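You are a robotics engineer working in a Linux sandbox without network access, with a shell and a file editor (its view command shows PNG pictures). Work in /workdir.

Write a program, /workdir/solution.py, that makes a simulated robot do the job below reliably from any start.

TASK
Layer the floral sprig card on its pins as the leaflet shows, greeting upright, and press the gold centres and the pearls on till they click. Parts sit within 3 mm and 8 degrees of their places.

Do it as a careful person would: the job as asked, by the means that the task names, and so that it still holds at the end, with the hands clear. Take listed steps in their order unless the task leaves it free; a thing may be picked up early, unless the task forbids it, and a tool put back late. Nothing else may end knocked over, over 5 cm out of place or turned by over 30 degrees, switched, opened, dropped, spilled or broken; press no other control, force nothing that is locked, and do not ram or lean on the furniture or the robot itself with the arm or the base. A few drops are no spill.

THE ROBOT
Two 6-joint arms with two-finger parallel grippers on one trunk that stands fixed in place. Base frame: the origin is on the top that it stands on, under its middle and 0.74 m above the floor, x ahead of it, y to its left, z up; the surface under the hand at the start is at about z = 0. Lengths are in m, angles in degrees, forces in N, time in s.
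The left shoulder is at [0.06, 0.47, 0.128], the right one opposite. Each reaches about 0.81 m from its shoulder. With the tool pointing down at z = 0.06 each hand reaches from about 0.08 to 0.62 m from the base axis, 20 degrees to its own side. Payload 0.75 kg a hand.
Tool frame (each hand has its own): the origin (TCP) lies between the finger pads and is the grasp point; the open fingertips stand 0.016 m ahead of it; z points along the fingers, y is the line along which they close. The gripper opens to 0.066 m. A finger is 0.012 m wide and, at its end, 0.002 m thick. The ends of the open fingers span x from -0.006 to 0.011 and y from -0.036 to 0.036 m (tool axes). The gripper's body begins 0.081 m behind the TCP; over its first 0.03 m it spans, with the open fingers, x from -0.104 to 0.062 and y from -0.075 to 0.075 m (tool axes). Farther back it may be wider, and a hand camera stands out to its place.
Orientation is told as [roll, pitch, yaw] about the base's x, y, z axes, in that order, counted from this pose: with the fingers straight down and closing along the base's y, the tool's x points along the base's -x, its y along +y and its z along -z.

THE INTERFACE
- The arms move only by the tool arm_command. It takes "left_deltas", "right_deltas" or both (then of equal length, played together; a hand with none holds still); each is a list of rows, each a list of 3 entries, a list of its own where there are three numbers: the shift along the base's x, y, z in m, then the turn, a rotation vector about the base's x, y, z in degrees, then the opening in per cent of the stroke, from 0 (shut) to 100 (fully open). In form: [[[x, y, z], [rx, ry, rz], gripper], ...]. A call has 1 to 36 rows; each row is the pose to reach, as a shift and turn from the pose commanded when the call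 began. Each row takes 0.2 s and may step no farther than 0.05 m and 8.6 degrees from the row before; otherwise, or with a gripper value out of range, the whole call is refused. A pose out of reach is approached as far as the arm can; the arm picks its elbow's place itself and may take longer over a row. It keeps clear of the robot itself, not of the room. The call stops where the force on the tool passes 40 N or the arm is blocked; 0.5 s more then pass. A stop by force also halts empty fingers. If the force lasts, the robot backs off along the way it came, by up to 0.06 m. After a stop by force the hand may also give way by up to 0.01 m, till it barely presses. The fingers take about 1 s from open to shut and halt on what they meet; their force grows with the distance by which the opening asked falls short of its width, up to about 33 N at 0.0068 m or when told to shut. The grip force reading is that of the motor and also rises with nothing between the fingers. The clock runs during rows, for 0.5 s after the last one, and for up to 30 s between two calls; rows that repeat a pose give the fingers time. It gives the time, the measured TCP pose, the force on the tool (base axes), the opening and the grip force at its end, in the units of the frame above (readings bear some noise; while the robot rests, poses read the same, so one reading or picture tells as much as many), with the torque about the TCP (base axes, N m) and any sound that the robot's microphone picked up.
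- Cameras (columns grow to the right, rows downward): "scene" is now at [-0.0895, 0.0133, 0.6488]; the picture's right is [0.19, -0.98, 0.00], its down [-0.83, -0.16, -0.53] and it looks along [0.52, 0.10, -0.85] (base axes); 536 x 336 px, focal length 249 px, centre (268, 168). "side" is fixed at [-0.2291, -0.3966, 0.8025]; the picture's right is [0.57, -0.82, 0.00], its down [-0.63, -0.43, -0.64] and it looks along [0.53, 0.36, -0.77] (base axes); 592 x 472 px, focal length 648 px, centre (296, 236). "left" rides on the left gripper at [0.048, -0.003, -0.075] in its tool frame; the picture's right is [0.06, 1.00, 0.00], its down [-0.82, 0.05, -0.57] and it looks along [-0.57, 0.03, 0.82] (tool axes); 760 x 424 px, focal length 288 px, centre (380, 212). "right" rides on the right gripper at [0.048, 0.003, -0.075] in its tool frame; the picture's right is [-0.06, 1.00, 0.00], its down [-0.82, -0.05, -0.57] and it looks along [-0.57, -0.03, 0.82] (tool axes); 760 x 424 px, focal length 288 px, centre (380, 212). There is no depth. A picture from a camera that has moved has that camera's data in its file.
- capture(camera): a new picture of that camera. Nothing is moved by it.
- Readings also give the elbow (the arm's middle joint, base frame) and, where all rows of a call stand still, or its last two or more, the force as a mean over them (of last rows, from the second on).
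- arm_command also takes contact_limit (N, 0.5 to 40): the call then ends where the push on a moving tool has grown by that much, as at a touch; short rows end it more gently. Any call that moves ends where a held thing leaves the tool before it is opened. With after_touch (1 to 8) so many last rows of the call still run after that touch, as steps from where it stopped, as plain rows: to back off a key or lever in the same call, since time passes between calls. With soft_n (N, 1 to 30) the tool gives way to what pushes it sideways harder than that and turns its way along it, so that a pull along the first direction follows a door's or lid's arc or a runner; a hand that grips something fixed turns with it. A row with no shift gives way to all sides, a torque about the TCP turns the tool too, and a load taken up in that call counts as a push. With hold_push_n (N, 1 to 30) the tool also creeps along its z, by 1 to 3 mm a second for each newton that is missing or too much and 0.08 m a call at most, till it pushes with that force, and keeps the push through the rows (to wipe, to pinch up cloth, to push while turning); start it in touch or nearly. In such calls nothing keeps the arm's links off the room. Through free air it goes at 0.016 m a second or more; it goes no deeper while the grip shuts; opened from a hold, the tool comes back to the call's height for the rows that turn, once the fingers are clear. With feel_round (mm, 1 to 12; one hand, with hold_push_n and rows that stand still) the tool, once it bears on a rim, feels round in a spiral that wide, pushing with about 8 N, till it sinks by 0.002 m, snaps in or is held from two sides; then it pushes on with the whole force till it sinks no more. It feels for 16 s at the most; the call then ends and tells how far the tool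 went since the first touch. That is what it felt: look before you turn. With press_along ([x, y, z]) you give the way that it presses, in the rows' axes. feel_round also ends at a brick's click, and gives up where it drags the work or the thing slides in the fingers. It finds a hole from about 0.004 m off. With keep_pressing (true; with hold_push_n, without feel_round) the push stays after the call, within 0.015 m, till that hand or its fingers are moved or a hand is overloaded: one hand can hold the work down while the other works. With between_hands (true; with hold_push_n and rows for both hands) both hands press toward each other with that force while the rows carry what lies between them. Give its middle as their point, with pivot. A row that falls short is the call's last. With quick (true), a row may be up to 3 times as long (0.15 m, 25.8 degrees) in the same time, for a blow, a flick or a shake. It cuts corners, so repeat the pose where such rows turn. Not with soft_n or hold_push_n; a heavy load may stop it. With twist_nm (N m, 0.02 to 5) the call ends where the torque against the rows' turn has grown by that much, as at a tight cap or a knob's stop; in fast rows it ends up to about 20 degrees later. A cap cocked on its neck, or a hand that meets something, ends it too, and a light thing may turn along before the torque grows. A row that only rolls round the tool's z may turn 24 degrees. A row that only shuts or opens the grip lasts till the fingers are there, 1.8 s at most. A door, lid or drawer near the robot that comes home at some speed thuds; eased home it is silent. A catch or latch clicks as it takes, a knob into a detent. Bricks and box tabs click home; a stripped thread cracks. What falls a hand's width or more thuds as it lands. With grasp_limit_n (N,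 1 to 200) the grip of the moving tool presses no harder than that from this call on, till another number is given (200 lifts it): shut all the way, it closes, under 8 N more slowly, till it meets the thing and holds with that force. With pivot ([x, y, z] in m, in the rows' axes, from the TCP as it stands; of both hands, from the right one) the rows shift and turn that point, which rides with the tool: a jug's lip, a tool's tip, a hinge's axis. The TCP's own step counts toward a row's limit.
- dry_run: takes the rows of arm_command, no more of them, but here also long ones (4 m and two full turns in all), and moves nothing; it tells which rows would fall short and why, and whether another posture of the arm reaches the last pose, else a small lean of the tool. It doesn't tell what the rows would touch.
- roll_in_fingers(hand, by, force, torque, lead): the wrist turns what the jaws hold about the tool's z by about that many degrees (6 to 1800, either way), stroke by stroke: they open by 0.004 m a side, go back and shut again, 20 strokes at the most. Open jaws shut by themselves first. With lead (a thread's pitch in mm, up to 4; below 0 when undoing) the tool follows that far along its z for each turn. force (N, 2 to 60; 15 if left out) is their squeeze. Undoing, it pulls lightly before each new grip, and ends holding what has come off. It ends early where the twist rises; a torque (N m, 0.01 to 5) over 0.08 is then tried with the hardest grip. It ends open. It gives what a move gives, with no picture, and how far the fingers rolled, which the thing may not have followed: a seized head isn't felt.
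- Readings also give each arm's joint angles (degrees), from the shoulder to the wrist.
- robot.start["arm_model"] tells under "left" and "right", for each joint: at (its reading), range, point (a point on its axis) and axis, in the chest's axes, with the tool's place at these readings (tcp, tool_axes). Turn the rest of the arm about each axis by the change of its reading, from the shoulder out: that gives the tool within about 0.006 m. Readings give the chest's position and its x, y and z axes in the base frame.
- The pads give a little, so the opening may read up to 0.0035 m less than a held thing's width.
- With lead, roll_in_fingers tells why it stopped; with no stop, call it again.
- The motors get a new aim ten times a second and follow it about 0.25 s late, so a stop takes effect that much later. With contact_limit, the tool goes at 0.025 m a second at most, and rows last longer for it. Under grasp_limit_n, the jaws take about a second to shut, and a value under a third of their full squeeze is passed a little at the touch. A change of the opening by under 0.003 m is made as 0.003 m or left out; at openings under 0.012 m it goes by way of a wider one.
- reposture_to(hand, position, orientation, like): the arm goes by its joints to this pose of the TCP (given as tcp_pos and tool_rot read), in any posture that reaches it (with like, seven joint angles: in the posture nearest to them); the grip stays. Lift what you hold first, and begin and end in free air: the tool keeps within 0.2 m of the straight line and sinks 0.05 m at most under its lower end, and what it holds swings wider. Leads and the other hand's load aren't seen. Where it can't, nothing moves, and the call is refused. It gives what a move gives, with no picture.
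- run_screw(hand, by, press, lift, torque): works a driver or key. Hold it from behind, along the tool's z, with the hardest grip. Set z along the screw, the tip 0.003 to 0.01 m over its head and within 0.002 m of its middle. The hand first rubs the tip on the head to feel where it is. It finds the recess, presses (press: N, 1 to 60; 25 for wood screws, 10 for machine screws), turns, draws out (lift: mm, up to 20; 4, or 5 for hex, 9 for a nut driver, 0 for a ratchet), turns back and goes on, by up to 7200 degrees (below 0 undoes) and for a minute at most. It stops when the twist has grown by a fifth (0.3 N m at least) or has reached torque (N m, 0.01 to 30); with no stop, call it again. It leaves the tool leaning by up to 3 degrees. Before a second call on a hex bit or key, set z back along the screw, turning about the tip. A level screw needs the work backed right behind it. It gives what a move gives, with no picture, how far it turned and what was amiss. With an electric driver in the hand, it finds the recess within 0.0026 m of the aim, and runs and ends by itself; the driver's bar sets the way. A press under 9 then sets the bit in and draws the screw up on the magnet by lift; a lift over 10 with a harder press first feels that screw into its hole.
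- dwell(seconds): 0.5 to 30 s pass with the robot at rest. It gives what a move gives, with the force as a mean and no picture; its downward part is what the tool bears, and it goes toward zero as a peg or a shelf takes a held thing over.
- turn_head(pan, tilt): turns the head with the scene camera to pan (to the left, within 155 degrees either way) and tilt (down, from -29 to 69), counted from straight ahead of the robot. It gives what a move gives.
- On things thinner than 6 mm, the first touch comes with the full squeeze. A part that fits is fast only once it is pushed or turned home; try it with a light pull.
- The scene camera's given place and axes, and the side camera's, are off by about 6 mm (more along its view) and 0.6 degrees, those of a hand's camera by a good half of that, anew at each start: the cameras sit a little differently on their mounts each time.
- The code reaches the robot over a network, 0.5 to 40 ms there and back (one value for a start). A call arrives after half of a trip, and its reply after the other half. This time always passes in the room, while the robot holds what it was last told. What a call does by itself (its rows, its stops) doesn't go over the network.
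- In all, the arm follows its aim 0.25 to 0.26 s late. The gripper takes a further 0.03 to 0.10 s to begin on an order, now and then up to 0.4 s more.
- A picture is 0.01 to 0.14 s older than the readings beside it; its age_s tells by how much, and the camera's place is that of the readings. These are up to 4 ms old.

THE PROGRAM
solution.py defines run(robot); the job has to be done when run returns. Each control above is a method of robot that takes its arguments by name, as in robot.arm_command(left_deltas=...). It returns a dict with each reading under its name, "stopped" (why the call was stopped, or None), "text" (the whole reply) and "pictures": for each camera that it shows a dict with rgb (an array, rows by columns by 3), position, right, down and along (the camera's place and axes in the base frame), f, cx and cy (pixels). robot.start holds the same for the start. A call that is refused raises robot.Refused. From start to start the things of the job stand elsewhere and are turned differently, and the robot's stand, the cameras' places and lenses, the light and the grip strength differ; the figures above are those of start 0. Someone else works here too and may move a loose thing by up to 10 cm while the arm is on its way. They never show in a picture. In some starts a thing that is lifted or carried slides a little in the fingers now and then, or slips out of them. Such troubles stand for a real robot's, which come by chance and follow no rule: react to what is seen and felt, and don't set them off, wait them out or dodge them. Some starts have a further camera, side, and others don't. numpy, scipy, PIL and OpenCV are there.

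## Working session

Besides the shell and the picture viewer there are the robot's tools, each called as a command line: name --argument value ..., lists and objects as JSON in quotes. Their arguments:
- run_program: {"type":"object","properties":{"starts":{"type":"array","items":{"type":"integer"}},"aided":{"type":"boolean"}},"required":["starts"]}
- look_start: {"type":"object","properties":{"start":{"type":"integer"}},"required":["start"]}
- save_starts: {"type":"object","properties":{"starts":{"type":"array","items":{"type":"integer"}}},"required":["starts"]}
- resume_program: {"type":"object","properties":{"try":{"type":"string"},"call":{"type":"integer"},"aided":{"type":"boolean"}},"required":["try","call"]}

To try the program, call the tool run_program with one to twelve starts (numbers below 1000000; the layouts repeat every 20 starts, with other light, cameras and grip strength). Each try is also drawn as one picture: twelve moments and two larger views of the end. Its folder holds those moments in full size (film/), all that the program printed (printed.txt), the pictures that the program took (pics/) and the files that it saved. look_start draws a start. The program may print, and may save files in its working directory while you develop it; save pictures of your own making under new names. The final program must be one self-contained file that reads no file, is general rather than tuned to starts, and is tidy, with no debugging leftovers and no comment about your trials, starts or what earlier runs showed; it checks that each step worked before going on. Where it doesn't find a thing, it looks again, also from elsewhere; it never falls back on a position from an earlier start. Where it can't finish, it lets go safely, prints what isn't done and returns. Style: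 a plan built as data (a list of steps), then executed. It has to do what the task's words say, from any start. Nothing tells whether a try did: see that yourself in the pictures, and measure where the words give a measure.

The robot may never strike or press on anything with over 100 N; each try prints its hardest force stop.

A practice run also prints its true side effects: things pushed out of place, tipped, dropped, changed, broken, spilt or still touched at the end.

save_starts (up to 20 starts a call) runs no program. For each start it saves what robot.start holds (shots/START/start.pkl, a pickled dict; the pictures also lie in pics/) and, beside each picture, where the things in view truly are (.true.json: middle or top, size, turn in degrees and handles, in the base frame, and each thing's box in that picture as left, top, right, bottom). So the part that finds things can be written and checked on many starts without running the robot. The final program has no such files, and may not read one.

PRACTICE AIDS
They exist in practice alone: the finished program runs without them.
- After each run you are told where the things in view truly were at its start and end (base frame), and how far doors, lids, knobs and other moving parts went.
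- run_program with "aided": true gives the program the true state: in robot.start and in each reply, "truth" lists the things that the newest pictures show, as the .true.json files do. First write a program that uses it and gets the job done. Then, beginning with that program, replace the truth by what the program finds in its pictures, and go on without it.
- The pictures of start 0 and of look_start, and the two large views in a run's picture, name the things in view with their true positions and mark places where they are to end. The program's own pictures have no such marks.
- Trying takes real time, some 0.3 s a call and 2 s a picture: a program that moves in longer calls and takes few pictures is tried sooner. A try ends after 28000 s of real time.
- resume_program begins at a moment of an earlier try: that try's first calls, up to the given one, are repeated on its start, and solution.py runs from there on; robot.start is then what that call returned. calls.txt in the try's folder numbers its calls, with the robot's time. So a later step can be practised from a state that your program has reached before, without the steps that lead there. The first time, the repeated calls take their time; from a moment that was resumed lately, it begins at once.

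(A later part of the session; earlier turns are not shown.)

run_program --starts '[49,50,51,52,53,54,55,56,57,62,64,67]' --aided true

```text
start 49: the program ran to its end; ended at 1181 s after 938 calls; force stops 0; side effects: none; picture: runs/038_start49/film.png
truly, at the start (base frame, m): inked panel middle [0.148, 0.22, 0.024], turned -90.0 degrees; sprig stem middle [0.275, 0.223, 0.023], turned -90.0 degrees; leaf pair middle [0.293, -0.305, 0.022], turned -90.0 degrees; large pink blossom middle [0.205, -0.227, 0.026], turned -90.0 degrees; small pink blossom middle [0.117, -0.156, 0.025], turned -90.0 degrees; leaf pair middle [0.205, -0.305, 0.022], turned -90.0 degrees; large orange blossom middle [0.117, -0.227, 0.026], turned -90.0 degrees; small orange blossom middle [0.293, -0.156, 0.025], turned -90.0 degrees; leaf pair middle [0.117, -0.305, 0.022], turned -90.0 degrees; large yellow blossom middle [0.293, -0.227, 0.026], turned -90.0 degrees; small yellow blossom middle [0.205, -0.156, 0.025], turned -90.0 degrees; greeting banner middle [0.316, -0.01, 0.025], turned -90.0 degrees; gold flower centre middle [0.318, -0.093, 0.016], turned 10.0 degrees; gold flower centre middle [0.26, 0.04, 0.016], turned -90.0 degrees; gold flower centre middle [0.326, 0.094, 0.016], turned -4.0 degrees; white pearl middle [0.26, -0.06, 0.015], turned -90.0 degrees
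truly, at the end (base frame, m): inked panel middle [0.157, -0.011, 0.015], turned -90.0 degrees; sprig stem middle [0.158, -0.01, 0.018], turned -90.0 degrees; leaf pair middle [0.162, 0.033, 0.02], turned -159.0 degrees; large pink blossom middle [0.162, 0.031, 0.026], turned -90.0 degrees; small pink blossom middle [0.163, 0.032, 0.029], turned -54.0 degrees; leaf pair middle [0.178, -0.013, 0.02], turned 172.0 degrees; large orange blossom middle [0.179, -0.014, 0.026], turned -71.0 degrees; small orange blossom middle [0.178, -0.014, 0.029], turned -107.0 degrees; leaf pair middle [0.165, -0.057, 0.02], turned -26.0 degrees; large yellow blossom middle [0.166, -0.058, 0.026], turned -53.0 degrees; small yellow blossom middle [0.165, -0.057, 0.029], turned -89.0 degrees; greeting banner middle [0.115, -0.011, 0.019], turned -90.0 degrees; gold flower centre middle [0.178, -0.013, 0.036], turned 16.0 degrees; gold flower centre middle [0.165, -0.057, 0.036], turned -108.0 degrees; gold flower centre middle [0.162, 0.032, 0.036], turned 20.0 degrees; white pearl middle [0.156, -0.148, 0.015], turned -98.0 degrees
pearl (right pin): it missed its pins
pearl (right pin): it missed its pins
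pearl (right pin): it has to be taken anew
pearl (right pin): something is in the way
pearl (right pin): something is in the way
pearl (right pin): something is in the way
pearl (right pin): something is in the way
pearl (right pin): something is in the way
pearl (right pin): something is in the way
pearl (right pin): something is in the way
pearl (right pin): something is in the way
pearl (right pin): something is in the way
pearl (right pin): something is in the way
pearl (right pin): something is in the way
pearl (right pin): something is in the way
Gave up: pearl (right pin) failed 15 times. Not done: pearl (right pin
calls 938 pics 210 real 1386 cpu 84

start 50: the program ran to its end; ended at 658 s after 346 calls; force stops 0; side effects: none; picture: runs/038_start50/film.png
truly, at the start (base frame, m): inked panel middle [0.248, 0.22, 0.024], turned -90.0 degrees; sprig stem middle [0.375, 0.223, 0.023], turned -90.0 degrees; leaf pair middle [0.393, -0.305, 0.022], turned -90.0 degrees; large pink blossom middle [0.305, -0.227, 0.026], turned -90.0 degrees; small pink blossom middle [0.217, -0.156, 0.025], turned -90.0 degrees; leaf pair middle [0.305, -0.305, 0.022], turned -90.0 degrees; large orange blossom middle [0.217, -0.227, 0.026], turned -90.0 degrees; small orange blossom middle [0.393, -0.156, 0.025], turned -90.0 degrees; leaf pair middle [0.217, -0.305, 0.022], turned -90.0 degrees; large yellow blossom middle [0.393, -0.227, 0.026], turned -90.0 degrees; small yellow blossom middle [0.305, -0.156, 0.025], turned -90.0 degrees; greeting banner middle [0.416, -0.01, 0.025], turned -90.0 degrees; gold flower centre middle [0.392, -0.11, 0.016], turned 36.0 degrees; gold flower centre middle [0.36, 0.04, 0.016], turned -90.0 degrees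; gold flower centre middle [0.353, -0.048, 0.016], turned 127.0 degrees; white pearl middle [0.411, 0.084, 0.015], turned 68.0 degrees
truly, at the end (base frame, m): inked panel middle [0.258, -0.01, 0.015], turned -90.0 degrees; sprig stem middle [0.258, -0.009, 0.018], turned -90.0 degrees; leaf pair middle [0.262, 0.033, 0.02], turned 18.0 degrees; large pink blossom middle [0.262, 0.032, 0.026], turned -90.0 degrees; small pink blossom middle [0.217, -0.156, 0.025], turned -90.0 degrees; leaf pair middle [0.278, -0.012, 0.02], turned 172.0 degrees; large orange blossom middle [0.217, -0.227, 0.026], turned -90.0 degrees; small orange blossom middle [0.393, -0.156, 0.025], turned -90.0 degrees; leaf pair middle [0.265, -0.056, 0.02], turned 154.0 degrees; large yellow blossom middle [0.393, -0.227, 0.026], turned -90.0 degrees; small yellow blossom middle [0.305, -0.156, 0.025], turned -90.0 degrees; greeting banner middle [0.416, -0.01, 0.025], turned -90.0 degrees; gold flower centre middle [0.392, -0.11, 0.016], turned 36.0 degrees; gold flower centre middle [0.36, 0.04, 0.016], turned -90.0 degrees; gold flower centre middle [0.353, -0.048, 0.016], turned 127.0 degrees; white pearl middle [0.411, 0.084, 0.015], turned 68.0 degrees
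panel: it missed its pin
large orange (orange pin): it was not found
large orange (orange pin): it was not found
Gave up: large orange (orange pin) failed 2 times. Not done: large ora
calls 346 pics 100 real 665 cpu 66

start 51: the program ran to its end; ended at 939 s after 731 calls; force stops 0; side effects: none; picture: runs/038_start51/film.png
truly, at the start (base frame, m): inked panel middle [0.198, 0.22, 0.024], turned -90.0 degrees; sprig stem middle [0.325, 0.223, 0.023], turned -90.0 degrees; leaf pair middle [0.343, -0.305, 0.022], turned -90.0 degrees; large pink blossom middle [0.255, -0.227, 0.026], turned -90.0 degrees; small pink blossom middle [0.167, -0.156, 0.025], turned -90.0 degrees; leaf pair middle [0.255, -0.305, 0.022], turned -90.0 degrees; large orange blossom middle [0.167, -0.227, 0.026], turned -90.0 degrees; small orange blossom middle [0.343, -0.156, 0.025], turned -90.0 degrees; leaf pair middle [0.167, -0.305, 0.022], turned -90.0 degrees; large yellow blossom middle [0.343, -0.227, 0.026], turned -90.0 degrees; small yellow blossom middle [0.255, -0.156, 0.025], turned -90.0 degrees; greeting banner middle [0.366, -0.01, 0.025], turned -90.0 degrees; gold flower centre middle [0.375, -0.115, 0.016], turned -25.0 degrees; gold flower centre middle [0.382, 0.123, 0.016], turned 42.0 degrees; gold flower centre middle [0.31, -0.01, 0.016], turned -90.0 degrees; white pearl middle [0.371, 0.055, 0.015], turned 69.0 degrees
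truly, at the end (base frame, m): inked panel middle [0.207, -0.01, 0.015], turned -90.0 degrees; sprig stem middle [0.208, -0.009, 0.018], turned -90.0 degrees; leaf pair middle [0.212, 0.033, 0.02], turned -160.0 degrees; large pink blossom middle [0.212, 0.032, 0.026], turned -89.0 degrees; small pink blossom middle [0.212, 0.032, 0.029], turned -125.0 degrees; leaf pair middle [0.229, -0.012, 0.02], turned 175.0 degrees; large orange blossom middle [0.228, -0.013, 0.026], turned -72.0 degrees; small orange blossom middle [0.228, -0.013, 0.029], turned -107.0 degrees; leaf pair middle [0.215, -0.057, 0.02], turned -25.0 degrees; large yellow blossom middle [0.216, -0.057, 0.026], turned -55.0 degrees; small yellow blossom middle [0.216, -0.057, 0.029], turned -90.0 degrees; greeting banner middle [0.165, -0.011, 0.019], turned -90.0 degrees; gold flower centre middle [0.228, -0.012, 0.036], turned -9.0 degrees; gold flower centre middle [0.212, 0.033, 0.036], turned 43.0 degrees; gold flower centre middle [0.215, -0.056, 0.036], turned -128.0 degrees; white pearl middle [0.165, 0.031, 0.027], turned -28.0 degrees
panel: it missed its pin
leaves (orange pin): it missed its pins
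calls 731 pics 177 real 1190 cpu 52

start 52: the program ran to its end; ended at 858 s after 659 calls; force stops 0; side effects: none; picture: runs/038_start52/film.png
truly, at the start (base frame, m): inked panel middle [0.198, 0.22, 0.024], turned -90.0 degrees; sprig stem middle [0.325, 0.223, 0.023], turned -90.0 degrees; leaf pair middle [0.343, -0.305, 0.022], turned -90.0 degrees; large pink blossom middle [0.255, -0.227, 0.026], turned -90.0 degrees; small pink blossom middle [0.167, -0.156, 0.025], turned -90.0 degrees; leaf pair middle [0.255, -0.305, 0.022], turned -90.0 degrees; large orange blossom middle [0.167, -0.227, 0.026], turned -90.0 degrees; small orange blossom middle [0.343, -0.156, 0.025], turned -90.0 degrees; leaf pair middle [0.167, -0.305, 0.022], turned -90.0 degrees; large yellow blossom middle [0.343, -0.227, 0.026], turned -90.0 degrees; small yellow blossom middle [0.255, -0.156, 0.025], turned -90.0 degrees; greeting banner middle [0.366, -0.01, 0.025], turned -90.0 degrees; gold flower centre middle [0.374, 0.195, 0.016], turned -47.0 degrees; gold flower centre middle [0.379, 0.091, 0.016], turned 177.0 degrees; gold flower centre middle [0.31, -0.01, 0.016], turned -90.0 degrees; white pearl middle [0.386, -0.22, 0.015], turned 177.0 degrees
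truly, at the end (base frame, m): inked panel middle [0.207, -0.01, 0.015], turned -90.0 degrees; sprig stem middle [0.208, -0.009, 0.018], turned -90.0 degrees; leaf pair middle [0.212, 0.033, 0.02], turned -162.0 degrees; large pink blossom middle [0.212, 0.032, 0.026], turned -89.0 degrees; small pink blossom middle [0.211, 0.033, 0.029], turned 162.0 degrees; leaf pair middle [0.228, -0.012, 0.02], turned 172.0 degrees; large orange blossom middle [0.228, -0.013, 0.026], turned -72.0 degrees; small orange blossom middle [0.229, -0.012, 0.029], turned -35.0 degrees; leaf pair middle [0.215, -0.056, 0.02], turned -25.0 degrees; large yellow blossom middle [0.215, -0.057, 0.026], turned -55.0 degrees; small yellow blossom middle [0.215, -0.057, 0.029], turned -90.0 degrees; greeting banner middle [0.165, -0.01, 0.019], turned -90.0 degrees; gold flower centre middle [0.228, -0.012, 0.036], turned -27.0 degrees; gold flower centre middle [0.212, 0.033, 0.036], turned -101.0 degrees; gold flower centre middle [0.215, -0.056, 0.036], turned -47.0 degrees; white pearl middle [0.165, -0.051, 0.027], turned 95.0 degrees
centre (pink pin): it is not where it was
calls 659 pics 162 real 1100 cpu 63

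start 53: the program ran to its end; ended at 549 s after 359 calls; force stops 0; side effects: sprig pink small broken; picture: runs/038_start53/film.png
truly, at the start (base frame, m): inked panel middle [0.198, 0.22, 0.024], turned -90.0 degrees; sprig stem middle [0.325, 0.223, 0.023], turned -90.0 degrees; leaf pair middle [0.343, -0.305, 0.022], turned -90.0 degrees; large pink blossom middle [0.255, -0.227, 0.026], turned -90.0 degrees; small pink blossom middle [0.167, -0.156, 0.025], turned -90.0 degrees; leaf pair middle [0.255, -0.305, 0.022], turned -90.0 degrees; large orange blossom middle [0.167, -0.227, 0.026], turned -90.0 degrees; small orange blossom middle [0.343, -0.156, 0.025], turned -90.0 degrees; leaf pair middle [0.167, -0.305, 0.022], turned -90.0 degrees; large yellow blossom middle [0.343, -0.227, 0.026], turned -90.0 degrees; small yellow blossom middle [0.255, -0.156, 0.025], turned -90.0 degrees; greeting banner middle [0.366, -0.01, 0.025], turned -90.0 degrees; gold flower centre middle [0.31, 0.09, 0.016], turned -90.0 degrees; gold flower centre middle [0.367, -0.088, 0.016], turned 81.0 degrees; gold flower centre middle [0.31, -0.01, 0.016], turned -90.0 degrees; white pearl middle [0.386, -0.18, 0.015], turned 102.0 degrees
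truly, at the end (base frame, m): inked panel middle [0.207, -0.01, 0.015], turned -90.0 degrees; sprig stem middle [0.208, -0.009, 0.018], turned -90.0 degrees; leaf pair middle [0.212, 0.032, 0.02], turned -162.0 degrees; large pink blossom middle [0.214, 0.032, 0.026], turned -18.0 degrees; small pink blossom middle [0.167, -0.156, 0.025], turned -90.0 degrees; leaf pair middle [0.228, -0.012, 0.02], turned 172.0 degrees; large orange blossom middle [0.229, -0.013, 0.026], turned -74.0 degrees; small orange blossom middle [0.343, -0.156, 0.025], turned -90.0 degrees; leaf pair middle [0.215, -0.057, 0.02], turned -25.0 degrees; large yellow blossom middle [0.216, -0.057, 0.026], turned -54.0 degrees; small yellow blossom middle [0.255, -0.156, 0.025], turned -90.0 degrees; greeting banner middle [0.366, -0.01, 0.025], turned -90.0 degrees; gold flower centre middle [0.31, 0.09, 0.016], turned -90.0 degrees; gold flower centre middle [0.367, -0.088, 0.016], turned 81.0 degrees; gold flower centre middle [0.31, -0.01, 0.016], turned -90.0 degrees; white pearl middle [0.386, -0.18, 0.015], turned 102.0 degrees
small pink (pink pin): it is not in the fingers
small pink (pink pin): it was not found
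small pink (pink pin): it was not found
Gave up: small pink (pink pin) failed 3 times. Not done: small pink (p
calls 359 pics 107 real 654 cpu 66

start 54: the program ran to its end; ended at 849 s after 665 calls; force stops 0; side effects: none; picture: runs/038_start54/film.png
truly, at the start (base frame, m): inked panel middle [0.198, 0.22, 0.024], turned -90.0 degrees; sprig stem middle [0.325, 0.223, 0.023], turned -90.0 degrees; leaf pair middle [0.343, -0.305, 0.022], turned -90.0 degrees; large pink blossom middle [0.255, -0.227, 0.026], turned -90.0 degrees; small pink blossom middle [0.167, -0.156, 0.025], turned -90.0 degrees; leaf pair middle [0.255, -0.305, 0.022], turned -90.0 degrees; large orange blossom middle [0.167, -0.227, 0.026], turned -90.0 degrees; small orange blossom middle [0.343, -0.156, 0.025], turned -90.0 degrees; leaf pair middle [0.167, -0.305, 0.022], turned -90.0 degrees; large yellow blossom middle [0.343, -0.227, 0.026], turned -90.0 degrees; small yellow blossom middle [0.255, -0.156, 0.025], turned -90.0 degrees; greeting banner middle [0.366, -0.01, 0.025], turned -90.0 degrees; gold flower centre middle [0.373, 0.109, 0.016], turned 24.0 degrees; gold flower centre middle [0.31, 0.04, 0.016], turned -90.0 degrees; gold flower centre middle [0.386, -0.205, 0.016], turned -161.0 degrees; white pearl middle [0.379, -0.102, 0.015], turned 106.0 degrees
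truly, at the end (base frame, m): inked panel middle [0.207, -0.01, 0.015], turned -90.0 degrees; sprig stem middle [0.208, -0.01, 0.018], turned -90.0 degrees; leaf pair middle [0.212, 0.033, 0.02], turned -162.0 degrees; large pink blossom middle [0.212, 0.031, 0.026], turned -90.0 degrees; small pink blossom middle [0.213, 0.032, 0.029], turned -53.0 degrees; leaf pair middle [0.229, -0.013, 0.02], turned 172.0 degrees; large orange blossom middle [0.229, -0.014, 0.026], turned -71.0 degrees; small orange blossom middle [0.229, -0.013, 0.029], turned -35.0 degrees; leaf pair middle [0.216, -0.056, 0.02], turned -25.0 degrees; large yellow blossom middle [0.216, -0.058, 0.026], turned -53.0 degrees; small yellow blossom middle [0.216, -0.058, 0.029], turned -89.0 degrees; greeting banner middle [0.166, -0.011, 0.019], turned -90.0 degrees; gold flower centre middle [0.229, -0.012, 0.036], turned -35.0 degrees; gold flower centre middle [0.216, -0.056, 0.036], turned -129.0 degrees; gold flower centre middle [0.213, 0.033, 0.036], turned 106.0 degrees; white pearl middle [0.166, 0.031, 0.027], turned 86.0 degrees
calls 665 pics 155 real 1057 cpu 48

start 55: the program ran to its end; ended at 864 s after 678 calls; force stops 0; side effects: none; picture: runs/038_start55/film.png
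truly, at the start (base frame, m): inked panel middle [0.248, 0.27, 0.024], turned -90.0 degrees; sprig stem middle [0.375, 0.273, 0.023], turned -90.0 degrees; leaf pair middle [0.393, -0.255, 0.022], turned -90.0 degrees; large pink blossom middle [0.305, -0.177, 0.026], turned -90.0 degrees; small pink blossom middle [0.217, -0.106, 0.025], turned -90.0 degrees; leaf pair middle [0.305, -0.255, 0.022], turned -90.0 degrees; large orange blossom middle [0.217, -0.177, 0.026], turned -90.0 degrees; small orange blossom middle [0.393, -0.106, 0.025], turned -90.0 degrees; leaf pair middle [0.217, -0.255, 0.022], turned -90.0 degrees; large yellow blossom middle [0.393, -0.177, 0.026], turned -90.0 degrees; small yellow blossom middle [0.305, -0.106, 0.025], turned -90.0 degrees; greeting banner middle [0.416, 0.04, 0.025], turned -90.0 degrees; gold flower centre middle [0.434, 0.134, 0.016], turned -90.0 degrees; gold flower centre middle [0.36, 0.09, 0.016], turned -90.0 degrees; gold flower centre middle [0.36, 0.04, 0.016], turned -90.0 degrees; white pearl middle [0.437, -0.01, 0.015], turned -139.0 degrees
truly, at the end (base frame, m): inked panel middle [0.257, 0.041, 0.015], turned -90.0 degrees; sprig stem middle [0.258, 0.041, 0.018], turned -90.0 degrees; leaf pair middle [0.263, 0.083, 0.02], turned 18.0 degrees; large pink blossom middle [0.262, 0.082, 0.026], turned -90.0 degrees; small pink blossom middle [0.262, 0.082, 0.029], turned -125.0 degrees; leaf pair middle [0.278, 0.038, 0.02], turned -8.0 degrees; large orange blossom middle [0.279, 0.037, 0.026], turned -72.0 degrees; small orange blossom middle [0.279, 0.038, 0.029], turned -38.0 degrees; leaf pair middle [0.265, -0.006, 0.02], turned 155.0 degrees; large yellow blossom middle [0.266,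 -0.007, 0.026], turned -54.0 degrees; small yellow blossom middle [0.266, -0.005, 0.029], turned 55.0 degrees; greeting banner middle [0.215, 0.041, 0.019], turned -90.0 degrees; gold flower centre middle [0.262, 0.084, 0.036], turned -42.0 degrees; gold flower centre middle [0.265, -0.005, 0.036], turned -127.0 degrees; gold flower centre middle [0.278, 0.039, 0.036], turned -87.0 degrees; white pearl middle [0.215, 0.082, 0.027], turned -54.0 degrees
panel: it missed its pin
calls 678 pics 165 real 1038 cpu 53

start 56: the program ran to its end; ended at 938 s after 728 calls; force stops 0; side effects: none; picture: runs/038_start56/film.png
truly, at the start (base frame, m): inked panel middle [0.198, 0.22, 0.024], turned -90.0 degrees; sprig stem middle [0.325, 0.223, 0.023], turned -90.0 degrees; leaf pair middle [0.343, -0.305, 0.022], turned -90.0 degrees; large pink blossom middle [0.255, -0.227, 0.026], turned -90.0 degrees; small pink blossom middle [0.167, -0.156, 0.025], turned -90.0 degrees; leaf pair middle [0.255, -0.305, 0.022], turned -90.0 degrees; large orange blossom middle [0.167, -0.227, 0.026], turned -90.0 degrees; small orange blossom middle [0.343, -0.156, 0.025], turned -90.0 degrees; leaf pair middle [0.167, -0.305, 0.022], turned -90.0 degrees; large yellow blossom middle [0.343, -0.227, 0.026], turned -90.0 degrees; small yellow blossom middle [0.255, -0.156, 0.025], turned -90.0 degrees; greeting banner middle [0.366, -0.01, 0.025], turned -90.0 degrees; gold flower centre middle [0.31, 0.09, 0.016], turned -90.0 degrees; gold flower centre middle [0.366, -0.097, 0.016], turned -68.0 degrees; gold flower centre middle [0.33, -0.065, 0.016], turned 107.0 degrees; white pearl middle [0.362, 0.055, 0.015], turned 96.0 degrees
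truly, at the end (base frame, m): inked panel middle [0.207, -0.01, 0.015], turned -90.0 degrees; sprig stem middle [0.208, -0.01, 0.018], turned -90.0 degrees; leaf pair middle [0.212, 0.033, 0.02], turned -160.0 degrees; large pink blossom middle [0.211, 0.032, 0.026], turned -162.0 degrees; small pink blossom middle [0.212, 0.032, 0.029], turned -126.0 degrees; leaf pair middle [0.228, -0.012, 0.02], turned 174.0 degrees; large orange blossom middle [0.228, -0.014, 0.026], turned -71.0 degrees; small orange blossom middle [0.228, -0.013, 0.029], turned -108.0 degrees; leaf pair middle [0.215, -0.057, 0.02], turned 155.0 degrees; large yellow blossom middle [0.216, -0.058, 0.026], turned -56.0 degrees; small yellow blossom middle [0.216, -0.056, 0.029], turned 54.0 degrees; greeting banner middle [0.165, -0.011, 0.019], turned -90.0 degrees; gold flower centre middle [0.215, -0.056, 0.036], turned -126.0 degrees; gold flower centre middle [0.212, 0.033, 0.036], turned -65.0 degrees; gold flower centre middle [0.228, -0.012, 0.036], turned 137.0 degrees; white pearl middle [0.165, -0.051, 0.027], turned 178.0 degrees
large pink (pink pin): the right arm was stopped: stopped in row 2 (ri
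calls 728 pics 173 real 1174 cpu 49

start 57: the program ran to its end; ended at 873 s after 670 calls; force stops 0; side effects: none; picture: runs/038_start57/film.png
truly, at the start (base frame, m): inked panel middle [0.198, 0.22, 0.024], turned -90.0 degrees; sprig stem middle [0.325, 0.223, 0.023], turned -90.0 degrees; leaf pair middle [0.343, -0.305, 0.022], turned -90.0 degrees; large pink blossom middle [0.255, -0.227, 0.026], turned -90.0 degrees; small pink blossom middle [0.167, -0.156, 0.025], turned -90.0 degrees; leaf pair middle [0.255, -0.305, 0.022], turned -90.0 degrees; large orange blossom middle [0.167, -0.227, 0.026], turned -90.0 degrees; small orange blossom middle [0.343, -0.156, 0.025], turned -90.0 degrees; leaf pair middle [0.167, -0.305, 0.022], turned -90.0 degrees; large yellow blossom middle [0.343, -0.227, 0.026], turned -90.0 degrees; small yellow blossom middle [0.255, -0.156, 0.025], turned -90.0 degrees; greeting banner middle [0.366, -0.01, 0.025], turned -90.0 degrees; gold flower centre middle [0.31, 0.09, 0.016], turned -90.0 degrees; gold flower centre middle [0.38, -0.086, 0.016], turned -4.0 degrees; gold flower centre middle [0.384, 0.116, 0.016], turned 64.0 degrees; white pearl middle [0.364, 0.061, 0.015], turned -107.0 degrees
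truly, at the end (base frame, m): inked panel middle [0.207, -0.009, 0.015], turned -90.0 degrees; sprig stem middle [0.208, -0.009, 0.018], turned -90.0 degrees; leaf pair middle [0.212, 0.033, 0.02], turned -161.0 degrees; large pink blossom middle [0.212, 0.032, 0.026], turned -90.0 degrees; small pink blossom middle [0.213, 0.032, 0.029], turned -53.0 degrees; leaf pair middle [0.228, -0.012, 0.02], turned 172.0 degrees; large orange blossom middle [0.228, -0.013, 0.026], turned -72.0 degrees; small orange blossom middle [0.228, -0.013, 0.029], turned -108.0 degrees; leaf pair middle [0.215, -0.055, 0.02], turned 155.0 degrees; large yellow blossom middle [0.216, -0.057, 0.026], turned -54.0 degrees; small yellow blossom middle [0.215, -0.056, 0.029], turned -162.0 degrees; greeting banner middle [0.165, -0.01, 0.019], turned -90.0 degrees; gold flower centre middle [0.215, -0.056, 0.036], turned -124.0 degrees; gold flower centre middle [0.228, -0.012, 0.036], turned -38.0 degrees; gold flower centre middle [0.212, 0.033, 0.036], turned 67.0 degrees; white pearl middle [0.165, -0.051, 0.027], turned -85.0 degrees
pearl (left pin): something is in the way
calls 670 pics 160 real 1109 cpu 51

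start 62: the program ran to its end; ended at 832 s after 652 calls; force stops 0; side effects: none; picture: runs/038_start62/film.png
truly, at the start (base frame, m): inked panel middle [0.248, 0.27, 0.024], turned -90.0 degrees; sprig stem middle [0.375, 0.273, 0.023], turned -90.0 degrees; leaf pair middle [0.393, -0.255, 0.022], turned -90.0 degrees; large pink blossom middle [0.305, -0.177, 0.026], turned -90.0 degrees; small pink blossom middle [0.217, -0.106, 0.025], turned -90.0 degrees; leaf pair middle [0.305, -0.255, 0.022], turned -90.0 degrees; large orange blossom middle [0.217, -0.177, 0.026], turned -90.0 degrees; small orange blossom middle [0.393, -0.106, 0.025], turned -90.0 degrees; leaf pair middle [0.217, -0.255, 0.022], turned -90.0 degrees; large yellow blossom middle [0.393, -0.177, 0.026], turned -90.0 degrees; small yellow blossom middle [0.305, -0.106, 0.025], turned -90.0 degrees; greeting banner middle [0.416, 0.04, 0.025], turned -90.0 degrees; gold flower centre middle [0.428, 0.217, 0.016], turned 35.0 degrees; gold flower centre middle [0.428, 0.182, 0.016], turned -104.0 degrees; gold flower centre middle [0.36, 0.04, 0.016], turned -90.0 degrees; white pearl middle [0.435, -0.185, 0.015], turned 33.0 degrees
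truly, at the end (base frame, m): inked panel middle [0.257, 0.041, 0.015], turned -90.0 degrees; sprig stem middle [0.258, 0.041, 0.018], turned -90.0 degrees; leaf pair middle [0.262, 0.083, 0.02], turned 19.0 degrees; large pink blossom middle [0.262, 0.082, 0.026], turned -90.0 degrees; small pink blossom middle [0.262, 0.082, 0.029], turned -127.0 degrees; leaf pair middle [0.278, 0.038, 0.02], turned -7.0 degrees; large orange blossom middle [0.279, 0.037, 0.026], turned -72.0 degrees; small orange blossom middle [0.279, 0.039, 0.029], turned 36.0 degrees; leaf pair middle [0.265, -0.006, 0.02], turned 155.0 degrees; large yellow blossom middle [0.266, -0.006, 0.026], turned -55.0 degrees; small yellow blossom middle [0.265, -0.007, 0.029], turned -90.0 degrees; greeting banner middle [0.215, 0.041, 0.019], turned -90.0 degrees; gold flower centre middle [0.263, 0.084, 0.036], turned -166.0 degrees; gold flower centre middle [0.266, -0.005, 0.036], turned -108.0 degrees; white pearl middle [0.216, 0.0, 0.027], turned 55.0 degrees; white pearl middle [0.216, 0.082, 0.027], turned -160.0 degrees
calls 652 pics 158 real 1037 cpu 51

start 64: the program ran to its end; ended at 817 s after 643 calls; force stops 0; side effects: none; picture: runs/038_start64/film.png
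truly, at the start (base frame, m): inked panel middle [0.248, 0.27, 0.024], turned -90.0 degrees; sprig stem middle [0.375, 0.273, 0.023], turned -90.0 degrees; leaf pair middle [0.393, -0.255, 0.022], turned -90.0 degrees; large pink blossom middle [0.305, -0.177, 0.026], turned -90.0 degrees; small pink blossom middle [0.217, -0.106, 0.025], turned -90.0 degrees; leaf pair middle [0.305, -0.255, 0.022], turned -90.0 degrees; large orange blossom middle [0.217, -0.177, 0.026], turned -90.0 degrees; small orange blossom middle [0.393, -0.106, 0.025], turned -90.0 degrees; leaf pair middle [0.217, -0.255, 0.022], turned -90.0 degrees; large yellow blossom middle [0.393, -0.177, 0.026], turned -90.0 degrees; small yellow blossom middle [0.305, -0.106, 0.025], turned -90.0 degrees; greeting banner middle [0.416, 0.04, 0.025], turned -90.0 degrees; gold flower centre middle [0.423, 0.183, 0.016], turned 65.0 degrees; gold flower centre middle [0.438, -0.103, 0.016], turned 100.0 degrees; gold flower centre middle [0.412, 0.15, 0.016], turned -116.0 degrees; white pearl middle [0.357, 0.007, 0.015], turned -170.0 degrees
truly, at the end (base frame, m): inked panel middle [0.257, 0.041, 0.015], turned -90.0 degrees; sprig stem middle [0.258, 0.041, 0.018], turned -90.0 degrees; leaf pair middle [0.262, 0.083, 0.02], turned 19.0 degrees; large pink blossom middle [0.262, 0.082, 0.026], turned -89.0 degrees; small pink blossom middle [0.262, 0.084, 0.029], turned 90.0 degrees; leaf pair middle [0.279, 0.039, 0.02], turned -7.0 degrees; large orange blossom middle [0.277, 0.038, 0.026], turned -142.0 degrees; small orange blossom middle [0.279, 0.038, 0.029], turned -35.0 degrees; leaf pair middle [0.266, -0.006, 0.02], turned 155.0 degrees; large yellow blossom middle [0.266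, -0.007, 0.026], turned -55.0 degrees; small yellow blossom middle [0.265, -0.007, 0.029], turned -89.0 degrees; greeting banner middle [0.215, 0.041, 0.019], turned -90.0 degrees; gold flower centre middle [0.278, 0.039, 0.036], turned 3.0 degrees; gold flower centre middle [0.262, 0.084, 0.036], turned 103.0 degrees; gold flower centre middle [0.265, -0.005, 0.036], turned -157.0 degrees; white pearl middle [0.215, 0.0, 0.027], turned -166.0 degrees
calls 643 pics 155 real 1034 cpu 49

start 67: the program ran to its end; ended at 897 s after 689 calls; force stops 0; side effects: none; picture: runs/038_start67/film.png
truly, at the start (base frame, m): inked panel middle [0.248, 0.27, 0.024], turned -90.0 degrees; sprig stem middle [0.375, 0.273, 0.023], turned -90.0 degrees; leaf pair middle [0.393, -0.255, 0.022], turned -90.0 degrees; large pink blossom middle [0.305, -0.177, 0.026], turned -90.0 degrees; small pink blossom middle [0.217, -0.106, 0.025], turned -90.0 degrees; leaf pair middle [0.305, -0.255, 0.022], turned -90.0 degrees; large orange blossom middle [0.217, -0.177, 0.026], turned -90.0 degrees; small orange blossom middle [0.393, -0.106, 0.025], turned -90.0 degrees; leaf pair middle [0.217, -0.255, 0.022], turned -90.0 degrees; large yellow blossom middle [0.393, -0.177, 0.026], turned -90.0 degrees; small yellow blossom middle [0.305, -0.106, 0.025], turned -90.0 degrees; greeting banner middle [0.416, 0.04, 0.025], turned -90.0 degrees; gold flower centre middle [0.426, 0.154, 0.016], turned -171.0 degrees; gold flower centre middle [0.376, 0.005, 0.016], turned 119.0 degrees; gold flower centre middle [0.398, -0.04, 0.016], turned -2.0 degrees; white pearl middle [0.428, -0.089, 0.015], turned 160.0 degrees
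truly, at the end (base frame, m): inked panel middle [0.257, 0.04, 0.015], turned -90.0 degrees; sprig stem middle [0.258, 0.041, 0.018], turned -90.0 degrees; leaf pair middle [0.263, 0.082, 0.02], turned 19.0 degrees; large pink blossom middle [0.262, 0.081, 0.026], turned -91.0 degrees; small pink blossom middle [0.263, 0.083, 0.029], turned 89.0 degrees; leaf pair middle [0.279, 0.037, 0.02], turned -11.0 degrees; large orange blossom middle [0.278, 0.036, 0.026], turned -147.0 degrees; small orange blossom middle [0.278, 0.037, 0.029], turned -113.0 degrees; leaf pair middle [0.265, -0.007, 0.02], turned 155.0 degrees; large yellow blossom middle [0.266, -0.008, 0.026], turned -55.0 degrees; small yellow blossom middle [0.265, -0.008, 0.029], turned -90.0 degrees; greeting banner middle [0.215, 0.04, 0.019], turned -90.0 degrees; gold flower centre middle [0.265, -0.007, 0.036], turned 88.0 degrees; gold flower centre middle [0.278, 0.037, 0.036], turned -16.0 degrees; white pearl middle [0.215, -0.002, 0.027], turned 165.0 degrees; white pearl middle [0.215, 0.08, 0.027], turned 129.0 degrees
leaves (orange pin): it sits askew
calls 689 pics 163 real 1124 cpu 55
```

```bash
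cd /workdir; L=runs/038_start49/log.txt; n=$(grep -n "pearl (left pin): done" $L | cut -d: -f1); sed -n "$n,$((n+95))p" $L | cut -c1-200
```

```text
pearl (left pin): done
CHECKPOINT 625 step 16 clock 767.5
 grasp pearl 1 right at [ 49.5 103.2   9. ] yaw -23 lean 0 width 11.8
  look 151 call 627 r at [ 49. 104.  47.] innov [0.02 0.32 0.24] hits 432 / 539
   examine pearl 1 True 68 68 moved [-0.1 -0.1  0. ] to [ 49.3 102.8   9. ] [-0.  -0.  -2.8]
  look 152 call 630 r at [ 51. 103.  17.] innov [ 0.   -0.08  0.24] hits 221 / 281
  settle True xy [1.6 0.7] z [-4.5  0.3] rot [ 0.3 -0.1  0.1] F [ 2. -1.  4.]
  squeezed (20, 5.300000000000001) opening 10.9 pinch 20.3
  settle True xy [0.  1.4 1.6] z [8.  3.6 0.9] rot [-0.1  0.   0. ] F [-9.  4. -5.]
  look 153 call 637 r at [ 52. 101.  38.] innov [-0.18 -0.04 -0.15] hits 345 / 441 grip [0.23 0.06 2.21] is [ 52.51 100.73  36.06] [ 0.7 -0.6 -2.8] 22 35
   call 638 ["right hand out of reach, approached as far as the arm can: row 25 (row 25: the arm would meet the robot's body; short by 0.01 m and 0.0 degrees)"]
  look 154 call 639 r at [ 40. -41.  49.] innov [0.15 0.33 0.03] hits 669 / 726 grip [0.18 0.02 2.18] is [ 40.23 -41.01  46.83] [ -1.   -0.3 100.4] 33 34
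   call 641 ["right hand out of reach, approached as far as the arm can: row 2 (row 2: the arm would meet the robot's body; short by 0.009 m and 2.0 degrees)"]
   call 643 ["right hand out of reach, approached as far as the arm can: row 2 (row 2: the arm would meet the robot's body; short by 0.008 m and 2.0 degrees)"]
  settle False xy [ 0.9  3.9  8.8  6.9 11.9 14.3 15.5] z [-14.8  -7.6  -7.7  -7.4  -7.7  -8.   -8.3] rot [0.9 4.8 0.1] F [ 8. -1. -3.]
  look 155 call 646 r at [ 55. -45.  43.] innov [-0.12 -0.2   0.13] hits 560 / 607 grip [0.17 0.   2.17] is [ 55.2  -44.68  40.44] [-4.5  1.6 99.8] 32 34
  settle False xy [15.6 17.2 23.2 24.9 26.1 27.4 29.1] z [ -8.4 -20.8 -18.8 -18.5 -18.8 -19.  -19.1] rot [2.3 7.  0.5] F [ 1. -1.  1.]
  look 156 call 653 r at [ 69. -47.  53.] innov [ 0.32  0.31 -0.12] hits 605 / 654 grip [0.11 0.02 2.15] is [ 68.86 -46.62  51.  ] [-6.   3.2 99.1] 31 34
  settle False xy [29.3 34.  36.1 39.  41.6 44.1 46.9] z [-19.  -17.8 -18.3 -18.  -18.5 -18.6 -18.6] rot [ 3.1 11.4  1.3] F [-9.  2.  1.]
  look 157 call 660 r at [ 86. -49.  53.] innov [-0.1  -0.2   0.12] hits 453 / 482 grip [0.14 0.01 2.14] is [ 86.26 -49.35  50.69] [-9.8  4.7 98.2] 32 34
  settle False xy [46.9 49.  50.7 52.9 54.4 55.  58.1] z [-18.7 -19.6 -20.4 -20.9 -21.7 -22.  -21.9] rot [ 4.5 14.   1.5] F [-7.  1.  0.]
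  look 158 call 667 r at [ 96. -53.  56.] innov [ 0.02  0.11 -0.21] hits 364 / 385 grip [ 0.14 -0.01  2.13] is [ 96.8  -53.52  53.73] [-12.2   6.4  97.7] 31 34
  settle False xy [58.1 56.  57.2 58.6 60.  61.6 63.7] z [-21.7 -24.  -25.5 -26.2 -26.7 -27.2 -27.2] rot [ 4.7 15.7  2.1] F [-12.   1.  -0.]
  look 159 call 674 r at [102. -55.  61.] innov [ 0.1  -0.03 -0.18] hits 353 / 369 grip [ 0.14 -0.01  2.11] is [102.29 -55.37  59.08] [-14.    6.7  97. ] 33 34
  settle False xy [63.7 64.8 65.5 66.7 68.9 70.3 71.7] z [-27.1 -27.5 -27.8 -28.5 -28.7 -29.4 -29.9] rot [ 5.3 17.6  2.4] F [-6.  0. -2.]
  look 160 call 681 r at [109. -57.  64.] innov [-0.06  0.05 -0.11] hits 326 / 341 grip [ 0.16 -0.03  2.1 ] is [109.92 -57.46  61.82] [-15.7   7.5  96.5] 32 34
  look 161 call 683 r at [124. -60.  39.] innov [-0.33  0.09  0.82] hits 140 / 143 grip [ 0.15 -0.01  2.04] is [125.   -59.69  37.18] [-22.9   9.1  95.4] 33 34
  look 162 call 685 r at [135. -61.  36.] innov [ 0.07 -0.08 -0.27] hits 78 / 81 grip [0.17 0.01 1.96] is [136.41 -61.14  34.14] [-27.1   9.9  94.6] 33 34
  look 163 call 687 r at [146. -63.  35.] innov [ 0.89 -0.01 -0.72] hits 75 / 76 grip [0.18 0.05 1.91] is [146.67 -63.17  33.62] [-30.7  10.8  93.9] 33 34
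  look 164 call 689 r at [155. -65.  34.] innov [-0.28 -0.1   0.  ] hits 65 / 68 grip [0.28 0.05 1.83] is [156.01 -64.96  32.31] [-34.3  11.5  92.9] 32 34
  look 165 call 691 r at [165. -67.  32.] innov [ 0.01 -0.01  0.09] hits 58 / 60 grip [0.33 0.08 1.75] is [165.79 -66.77  31.05] [-38.3  11.9  92.2] 32 34
pearl (right pin): it missed its pins
  TROUBLE truth [([163.0, -66.0, 35.0], 94.0, 39, [0.025, 0.045])]
CHECKPOINT 691 step 16 clock 848.8
  look 166 call 692 r at [165. -67.  32.] innov [ 0.02  0.06 -0.05] hits 58 / 60 grip [0.39 0.06 1.67] is [165.76 -66.64  31.05] [-38.4  11.8  92.4] 32 34
  settle False xy [0.  6.4 8.  6.9 9.4 6.6 7.4] z [ 11.7  -6.2  -9.8 -20.2 -28.2 -37.6 -47.5] rot [0.3 1.5 0.7] F [11. -2. -1.]
CHECKPOINT 698 step 16 clock 854.5
  look 167 call 701 r at [ 51. -43.  47.] innov [ 0.19  0.5  -0.22] hits 594 / 672 grip [0.44 0.06 1.62] is [ 51.35 -43.26  45.2 ] [ -0.4   1.7 -80.5] 32 34
  settle False xy [11.5  6.9  7.7  8.1  7.6  7.6  7.6] z [-13.2 -10.5 -10.3 -11.8 -12.7 -12.6 -12.7] rot [-1.2 -1.1  1.1] F [11. -2. -1.]
  look 168 call 708 r at [ 47. -44.  46.] innov [-0.17 -0.07  0.08] hits 587 / 686 grip [0.48 0.04 1.48] is [ 46.95 -44.67  44.97] [ -1.3   1.6 -81.1] 30 34
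  settle False xy [7.5 6.  7.2 8.9 8.2 8.2 7.7] z [-13.  -13.1 -11.9 -11.4 -11.9 -11.8 -11.6] rot [-1.4 -1.   1.2] F [ 5. -0. -1.]
  look 169 call 715 r at [ 47. -45.  45.] innov [ 0.25 -0.01  0.09] hits 590 / 679 grip [0.54 0.03 1.43] is [ 47.27 -45.12  43.78] [ -1.4   1.7 -81.1] 28 34
  settle False xy [8.  7.9 8.2 8.2 9.1 7.7 8.1] z [-11.8 -12.4 -12.  -11.9 -11.9 -11.9 -11.6] rot [-2.2 -0.9  0.7] F [ 6. -0. -1.]
  look 170 call 722 r at [ 48. -44.  45.] innov [-0.15  0.05 -0.17] hits 590 / 685 grip [0.56 0.02 1.25] is [ 47.52 -44.34  43.56] [ -0.8   2.9 -80.8] 31 34
  settle False xy [7.9 7.3 7.3 8.  7.5 7.7 7.5] z [-11.6 -12.6 -12.4 -12.4 -12.3 -12.2 -12.2] rot [-1.5 -1.   1. ] F [ 6.  1. -1.]
  look 171 call 729 r at [ 47. -44.  46.] innov [0.15 0.07 0.1 ] hits 594 / 691 grip [0.61 0.02 1.13] is [ 47.24 -44.14  44.44] [ -1.4   2.1 -81.2] 29 34
  settle False xy [7.6 9.8 8.6 8.1 8.5 8.7 8.4] z [-12.4 -12.4 -12.5 -13.1 -13.  -13.1 -12.7] rot [-1.9 -0.9  0.8] F [ 5. -0.  1.]
  look 172 call 736 r at [ 48. -44.  46.] innov [-0.04  0.11 -0.13] hits 590 / 685 grip [0.64 0.01 1.04] is [ 47.97 -44.14  44.66] [ -1.2   2.3 -81. ] 31 34
  settle False xy [8.3 8.2 8.9 9.  9.  8.4 8.2] z [-12.7 -12.6 -12.2 -12.3 -12.  -12.2 -12.9] rot [-1.8 -0.9  1.3] F [10. -1. -1.]
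  look 173 call 743 r at [ 48. -44.  46.] innov [-0.02 -0.05 -0.09] hits 606 / 687 grip [0.66 0.01 0.96] is [ 47.79 -44.3   44.92] [ -1.3   2.2 -81.4] 31 34
  look 174 call 745 r at [ 59. -47.  37.] innov [-0.42  0.08  0.21] hits 481 / 546 grip [0.6  0.01 0.82] is [ 58.82 -47.24  36.6 ] [  1.1   2.8 -82.2] 29 34
  look 175 call 747 r at [ 71. -49.  31.] innov [ 0.67 -0.02 -0.07] hits 347 / 382 grip [ 0.65 -0.    0.64] is [ 71.37 -49.68  30.23] [  3.5   3.6 -83.1] 32 34
  look 176 call 749 r at [ 81. -52.  30.] innov [ 0.11 -0.51  0.09] hits 269 / 306 grip [ 0.71 -0.04  0.58] is [ 81.11 -52.92  29.56] [  5.2   3.4 -83.9] 31 33
  look 177 call 751 r at [ 91. -55.  30.] innov [-0.24  0.02  0.2 ] hits 227 / 261 grip [ 0.7  -0.01  0.45] is [ 90.48 -56.1   29.64] [  5.5   4.7 -84.8] 31 33
  look 178 call 753 r at [101. -57.  29.] innov [-0.17  0.24  0.43] hits 205 / 229 grip [0.73 0.01 0.26] is [101.22 -58.05  28.78] [  6.8   5.9 -85.4] 32 34
pearl (right pin): it missed its pins
  TROUBLE truth [([102.0, -58.0, 32.0], -82.0, 6, [0.025, 0.039])]
CHECKPOINT 753 step 16 clock 925.8
  look 179 call 754 r at [102. -58.  29.] innov [ 0.44 -0.25 -0.2 ] hits 199 / 223 grip [0.79 0.04 0.15] is [101.62 -58.35  28.68] [  6.8   5.9 -85.2] 32 34
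  settle False xy [ 0.   7.4 11.4 11.6 13.6 11.2 16.   9.8 13.4] z [ 15.1  -5.  -13.1 -20.8 -27.9 -36.2 -41.9 -50.4 -57.5] rot [-1.5 -0.3  1.1] F [ 2. -1. -6.]
CHECKPOINT 762 step 16 clock 933.3
  look 180 call 764 r at [140.  -2.  32.] innov [-0.26  0.45  0.12] hits 345 / 457 grip [0.81 0.02 0.26] is [140.87  -2.53  31.48] [-2.5  0.2 -0.5] 20 34
  settle False xy [13.2 10.6 15.   8.6  9.9] z [-20.9 -27.9 -35.8 -44.3 -50.8] rot [ 2.4 -1.2  0.2] F [ 1. -0. -4.]
  settle False xy [0.  4.  4.8 7.4 9.1 5.6] z [  6.  -12.4 -18.4 -28.5 -35.6 -43.6] rot [ 3.2 -1.8  1.1] F [ 6. -3. -5.]
pearl (right pin): it has to be taken anew
  TROUBLE truth [([141.0, -3.0, 35.0], 2.0, 4, [0.029, 0.042])]
CHECKPOINT 776 step 16 clock 955.1
CHECKPOINT 776 step 16 clock 955.1
  look 181 call 778 r at [171.  -5.  92.] innov [-0.31  0.28  0.42] hits 1196 / 1548
  look 182 call 780 r at [108.  10.  93.] innov [-0.15  0.36 -0.02] hits 1198 / 1470
   locate pearl 1 [130.   5.] True [137.9  -1.1  10.5] up [0. 0. 1.] yaw 3 (1.0, 0.1) truth [([138.0, -2.0, 15.0], -8.0, 0, [0.009, 0.021])] cpu 4
 grasp pearl 1 right at [137.9  -1.1  10.5] yaw -17 lean 0 width 11.8
  look 183 call 782 r at [144.  -4.  62.] innov [-0.19  0.04  0.13] hits 1135 / 1464
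   examine pearl 1 True 68 68 moved [-0. -0.  0.] to [137.9  -1.2  10.4] [-0.   0.   4.2]
  look 184 call 785 r at [143.  -5.  33.] innov [ 0.02 -0.1   0.13] hits 775 / 1010
  settle False xy [6.6 5.9] z [-19.9 -17.4] rot [ 1.8 -2.8  0.1] F [ 3. -1. -0.]
  settle False xy [5.9 6.2] z [-17.4 -18.4] rot [ 1.5 -2.3  0.2] F [ 6. -3. -1.]
pearl (right pin): something is in the way
  TROUBLE truth [([138.0, -2.0, 15.0], -8.0, 0, [0.009, 0.021])]
CHECKPOINT 787 step 16 clock 971.1
  settle False xy [ 0.   7.8 11.8 11.5  8.8  8.4] z [  6.  -16.8 -27.4 -37.6 -49.1 -59.1] rot [ 3.8 -1.5  0.8] F [ 5. -4. -4.]
CHECKPOINT 793 step 16 clock 976.7
 grasp pearl 1 right at [137.9  -1.1  10.4] yaw 4 lean 0 width 11.8
  look 185 call 795 r at [146.  -6.  63.] innov [-0.03 -0.   -0.13] hits 1198 / 1521
   examine pearl 1 True 66 68 moved [-0.  0. -0.] to [137.9  -1.1  10.4] [-0.   0.   4.2]
  look 186 call 798 r at [145.  -6.  33.] innov [ 0.12 -0.06  0.19] hits 985 / 1251
  settle False xy [8.6 8.2] z [-19.8 -19. ] rot [ 3.5 -1.3  0.6] F [ 0. -0.  3.]
  settle False xy [8.2 8.3] z [-19.  -19.7] rot [ 2.8 -1.   0.7] F [ 1. -1. -2.]
pearl (right pin): something is in the way
  TROUBLE truth [([138.0, -2.0, 15.0], -8.0, 0, [0.009, 0.021])]
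CHECKPOINT 800 step 16 clock 987.1
  settle False xy [ 0.   6.9 10.2 11.7  8.7  9.4] z [  6.  -15.3 -26.5 -35.4 -44.8 -49.7] rot [ 2.8 -1.1  0.7] F [-3.  1. -2.]
CHECKPOINT 806 step 16 clock 992.8
 grasp pearl 1 right at [137.8  -1.   10.4] yaw -36 lean 0 width 11.8
  look 187 call 808 r at [146.  -6.  62.] innov [-0.15  0.25  0.02] hits 769 / 993
   examine pearl 1 True 68 68 moved [ 0. -0. -0.] to [137.9  -1.   10.4] [-0.   0.   4.2]
```

```bash
cd /workdir; L=runs/038_start50/log.txt; sed -n 1,18p $L | cut -c1-700; grep -n "large orange" $L | cut -c1-200
```

```text
  look 0 call 11 l at [-25. -10.  87.] innov [-5.34  3.71 -2.62] hits 167 / 185
  look 1 call 13 l at [-59.  -0.  61.] innov [-0.07 -0.09  0.19] hits 220 / 224
  look 2 call 15 l at [-169.   41.   75.] innov [-0.74 -0.15  0.18] hits 149 / 171
  look 3 call 17 l at [-150.  133.  125.] innov [0.1  0.21 0.14] hits 71 / 74
   examine leaves 1 False 0 0 moved [0. 0. 0.] to [-254.3  129.2   21. ] [ 0.   0.  21.1]
   examine leaves 2 False 0 0 moved [0. 0. 0.] to [-254.3  129.2   21. ] [ 0.   0.  21.1]
   examine leaves 3 False 0 0 moved [0. 0. 0.] to [-254.3  129.2   21. ] [ 0.   0.  21.1]
   examine stem True 240 245 moved [ 0.4 -0.5 -0. ] to [-230.6  137.1   21. ] [ 0.  -0.   0.1]
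   examine centre 1 True 74 74 moved [ 2.3 -0.8  0. ] to [-51.  102.4   9. ] [ 0.  -0.  -2.9]
   examine pearl 1 True 61 70 moved [0.7 0.3 0. ] to [-94.6 153.5   9. ] [ 0.   0.  -2.9]
   examine pearl 2 True 57 72 moved [ 0.7 -0.7  0. ] to [ 29.4 137.5   9. ] [ 0.   0.  -2.9]
  look 4 call 23 r at [21. -7. 90.] innov [ 2.92  4.17 -1.2 ] hits 148 / 167
  look 5 call 25 r at [59.  0. 62.] innov [0.11 0.98 0.39] hits 224 / 229
   examine large yellow True 64 65 moved [-1.2 -0.3 -0. ] to [216.3 135.2  21. ] [ 0.   0.  -0.1]
   examine small pink True 61 65 moved [-1.8  3.6  0. ] to [145.2 -40.9  21. ] [-0.  0.  0.]
   examine small yellow True 65 65 moved [-0.3  1.8  0. ] to [145.2  47.3  21. ] [ 0.  0. -0.]
  look 6 call 27 r at [169.  43.  74.] innov [-0.34  1.36 -0.26] hits 338 / 363
  look 7 call 29 r at [151. 131. 125.] innov [-0.11 -0.54  0.61] hits 136 / 140
19:   examine large orange False 0 0 moved [0. 0. 0.] to [145.6 136.1  21. ] [  0.    0.  -22.2]
23:map {'card': [0.0, 0.0], 'mat': [0.0, 50.0], 'panel': [-231.0, -12.0], 'banner': [0.0, 150.0], 'large pink': [218.0, 46.0], 'large orange': None, 'large yellow': [216.0, 135.0], 'small pink': [145.
198:   locate large orange [144. 138.] False truth [([217.0, -41.0, 26.0], 0.0, 0, [0.021, 0.031])] cpu 13
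204:large orange (orange pin): it was not found
212:   locate large orange [144. 138.] False truth [([217.0, -41.0, 26.0], 0.0, 0, [0.021, 0.031])] cpu 13
218:large orange (orange pin): it was not found
219:Gave up: large orange (orange pin) failed 2 times. Not done: large orange (orange pin), large yellow (yellow pin), small pink (pink pin), small orange (orange pin), small yellow (yellow pin), cent
```

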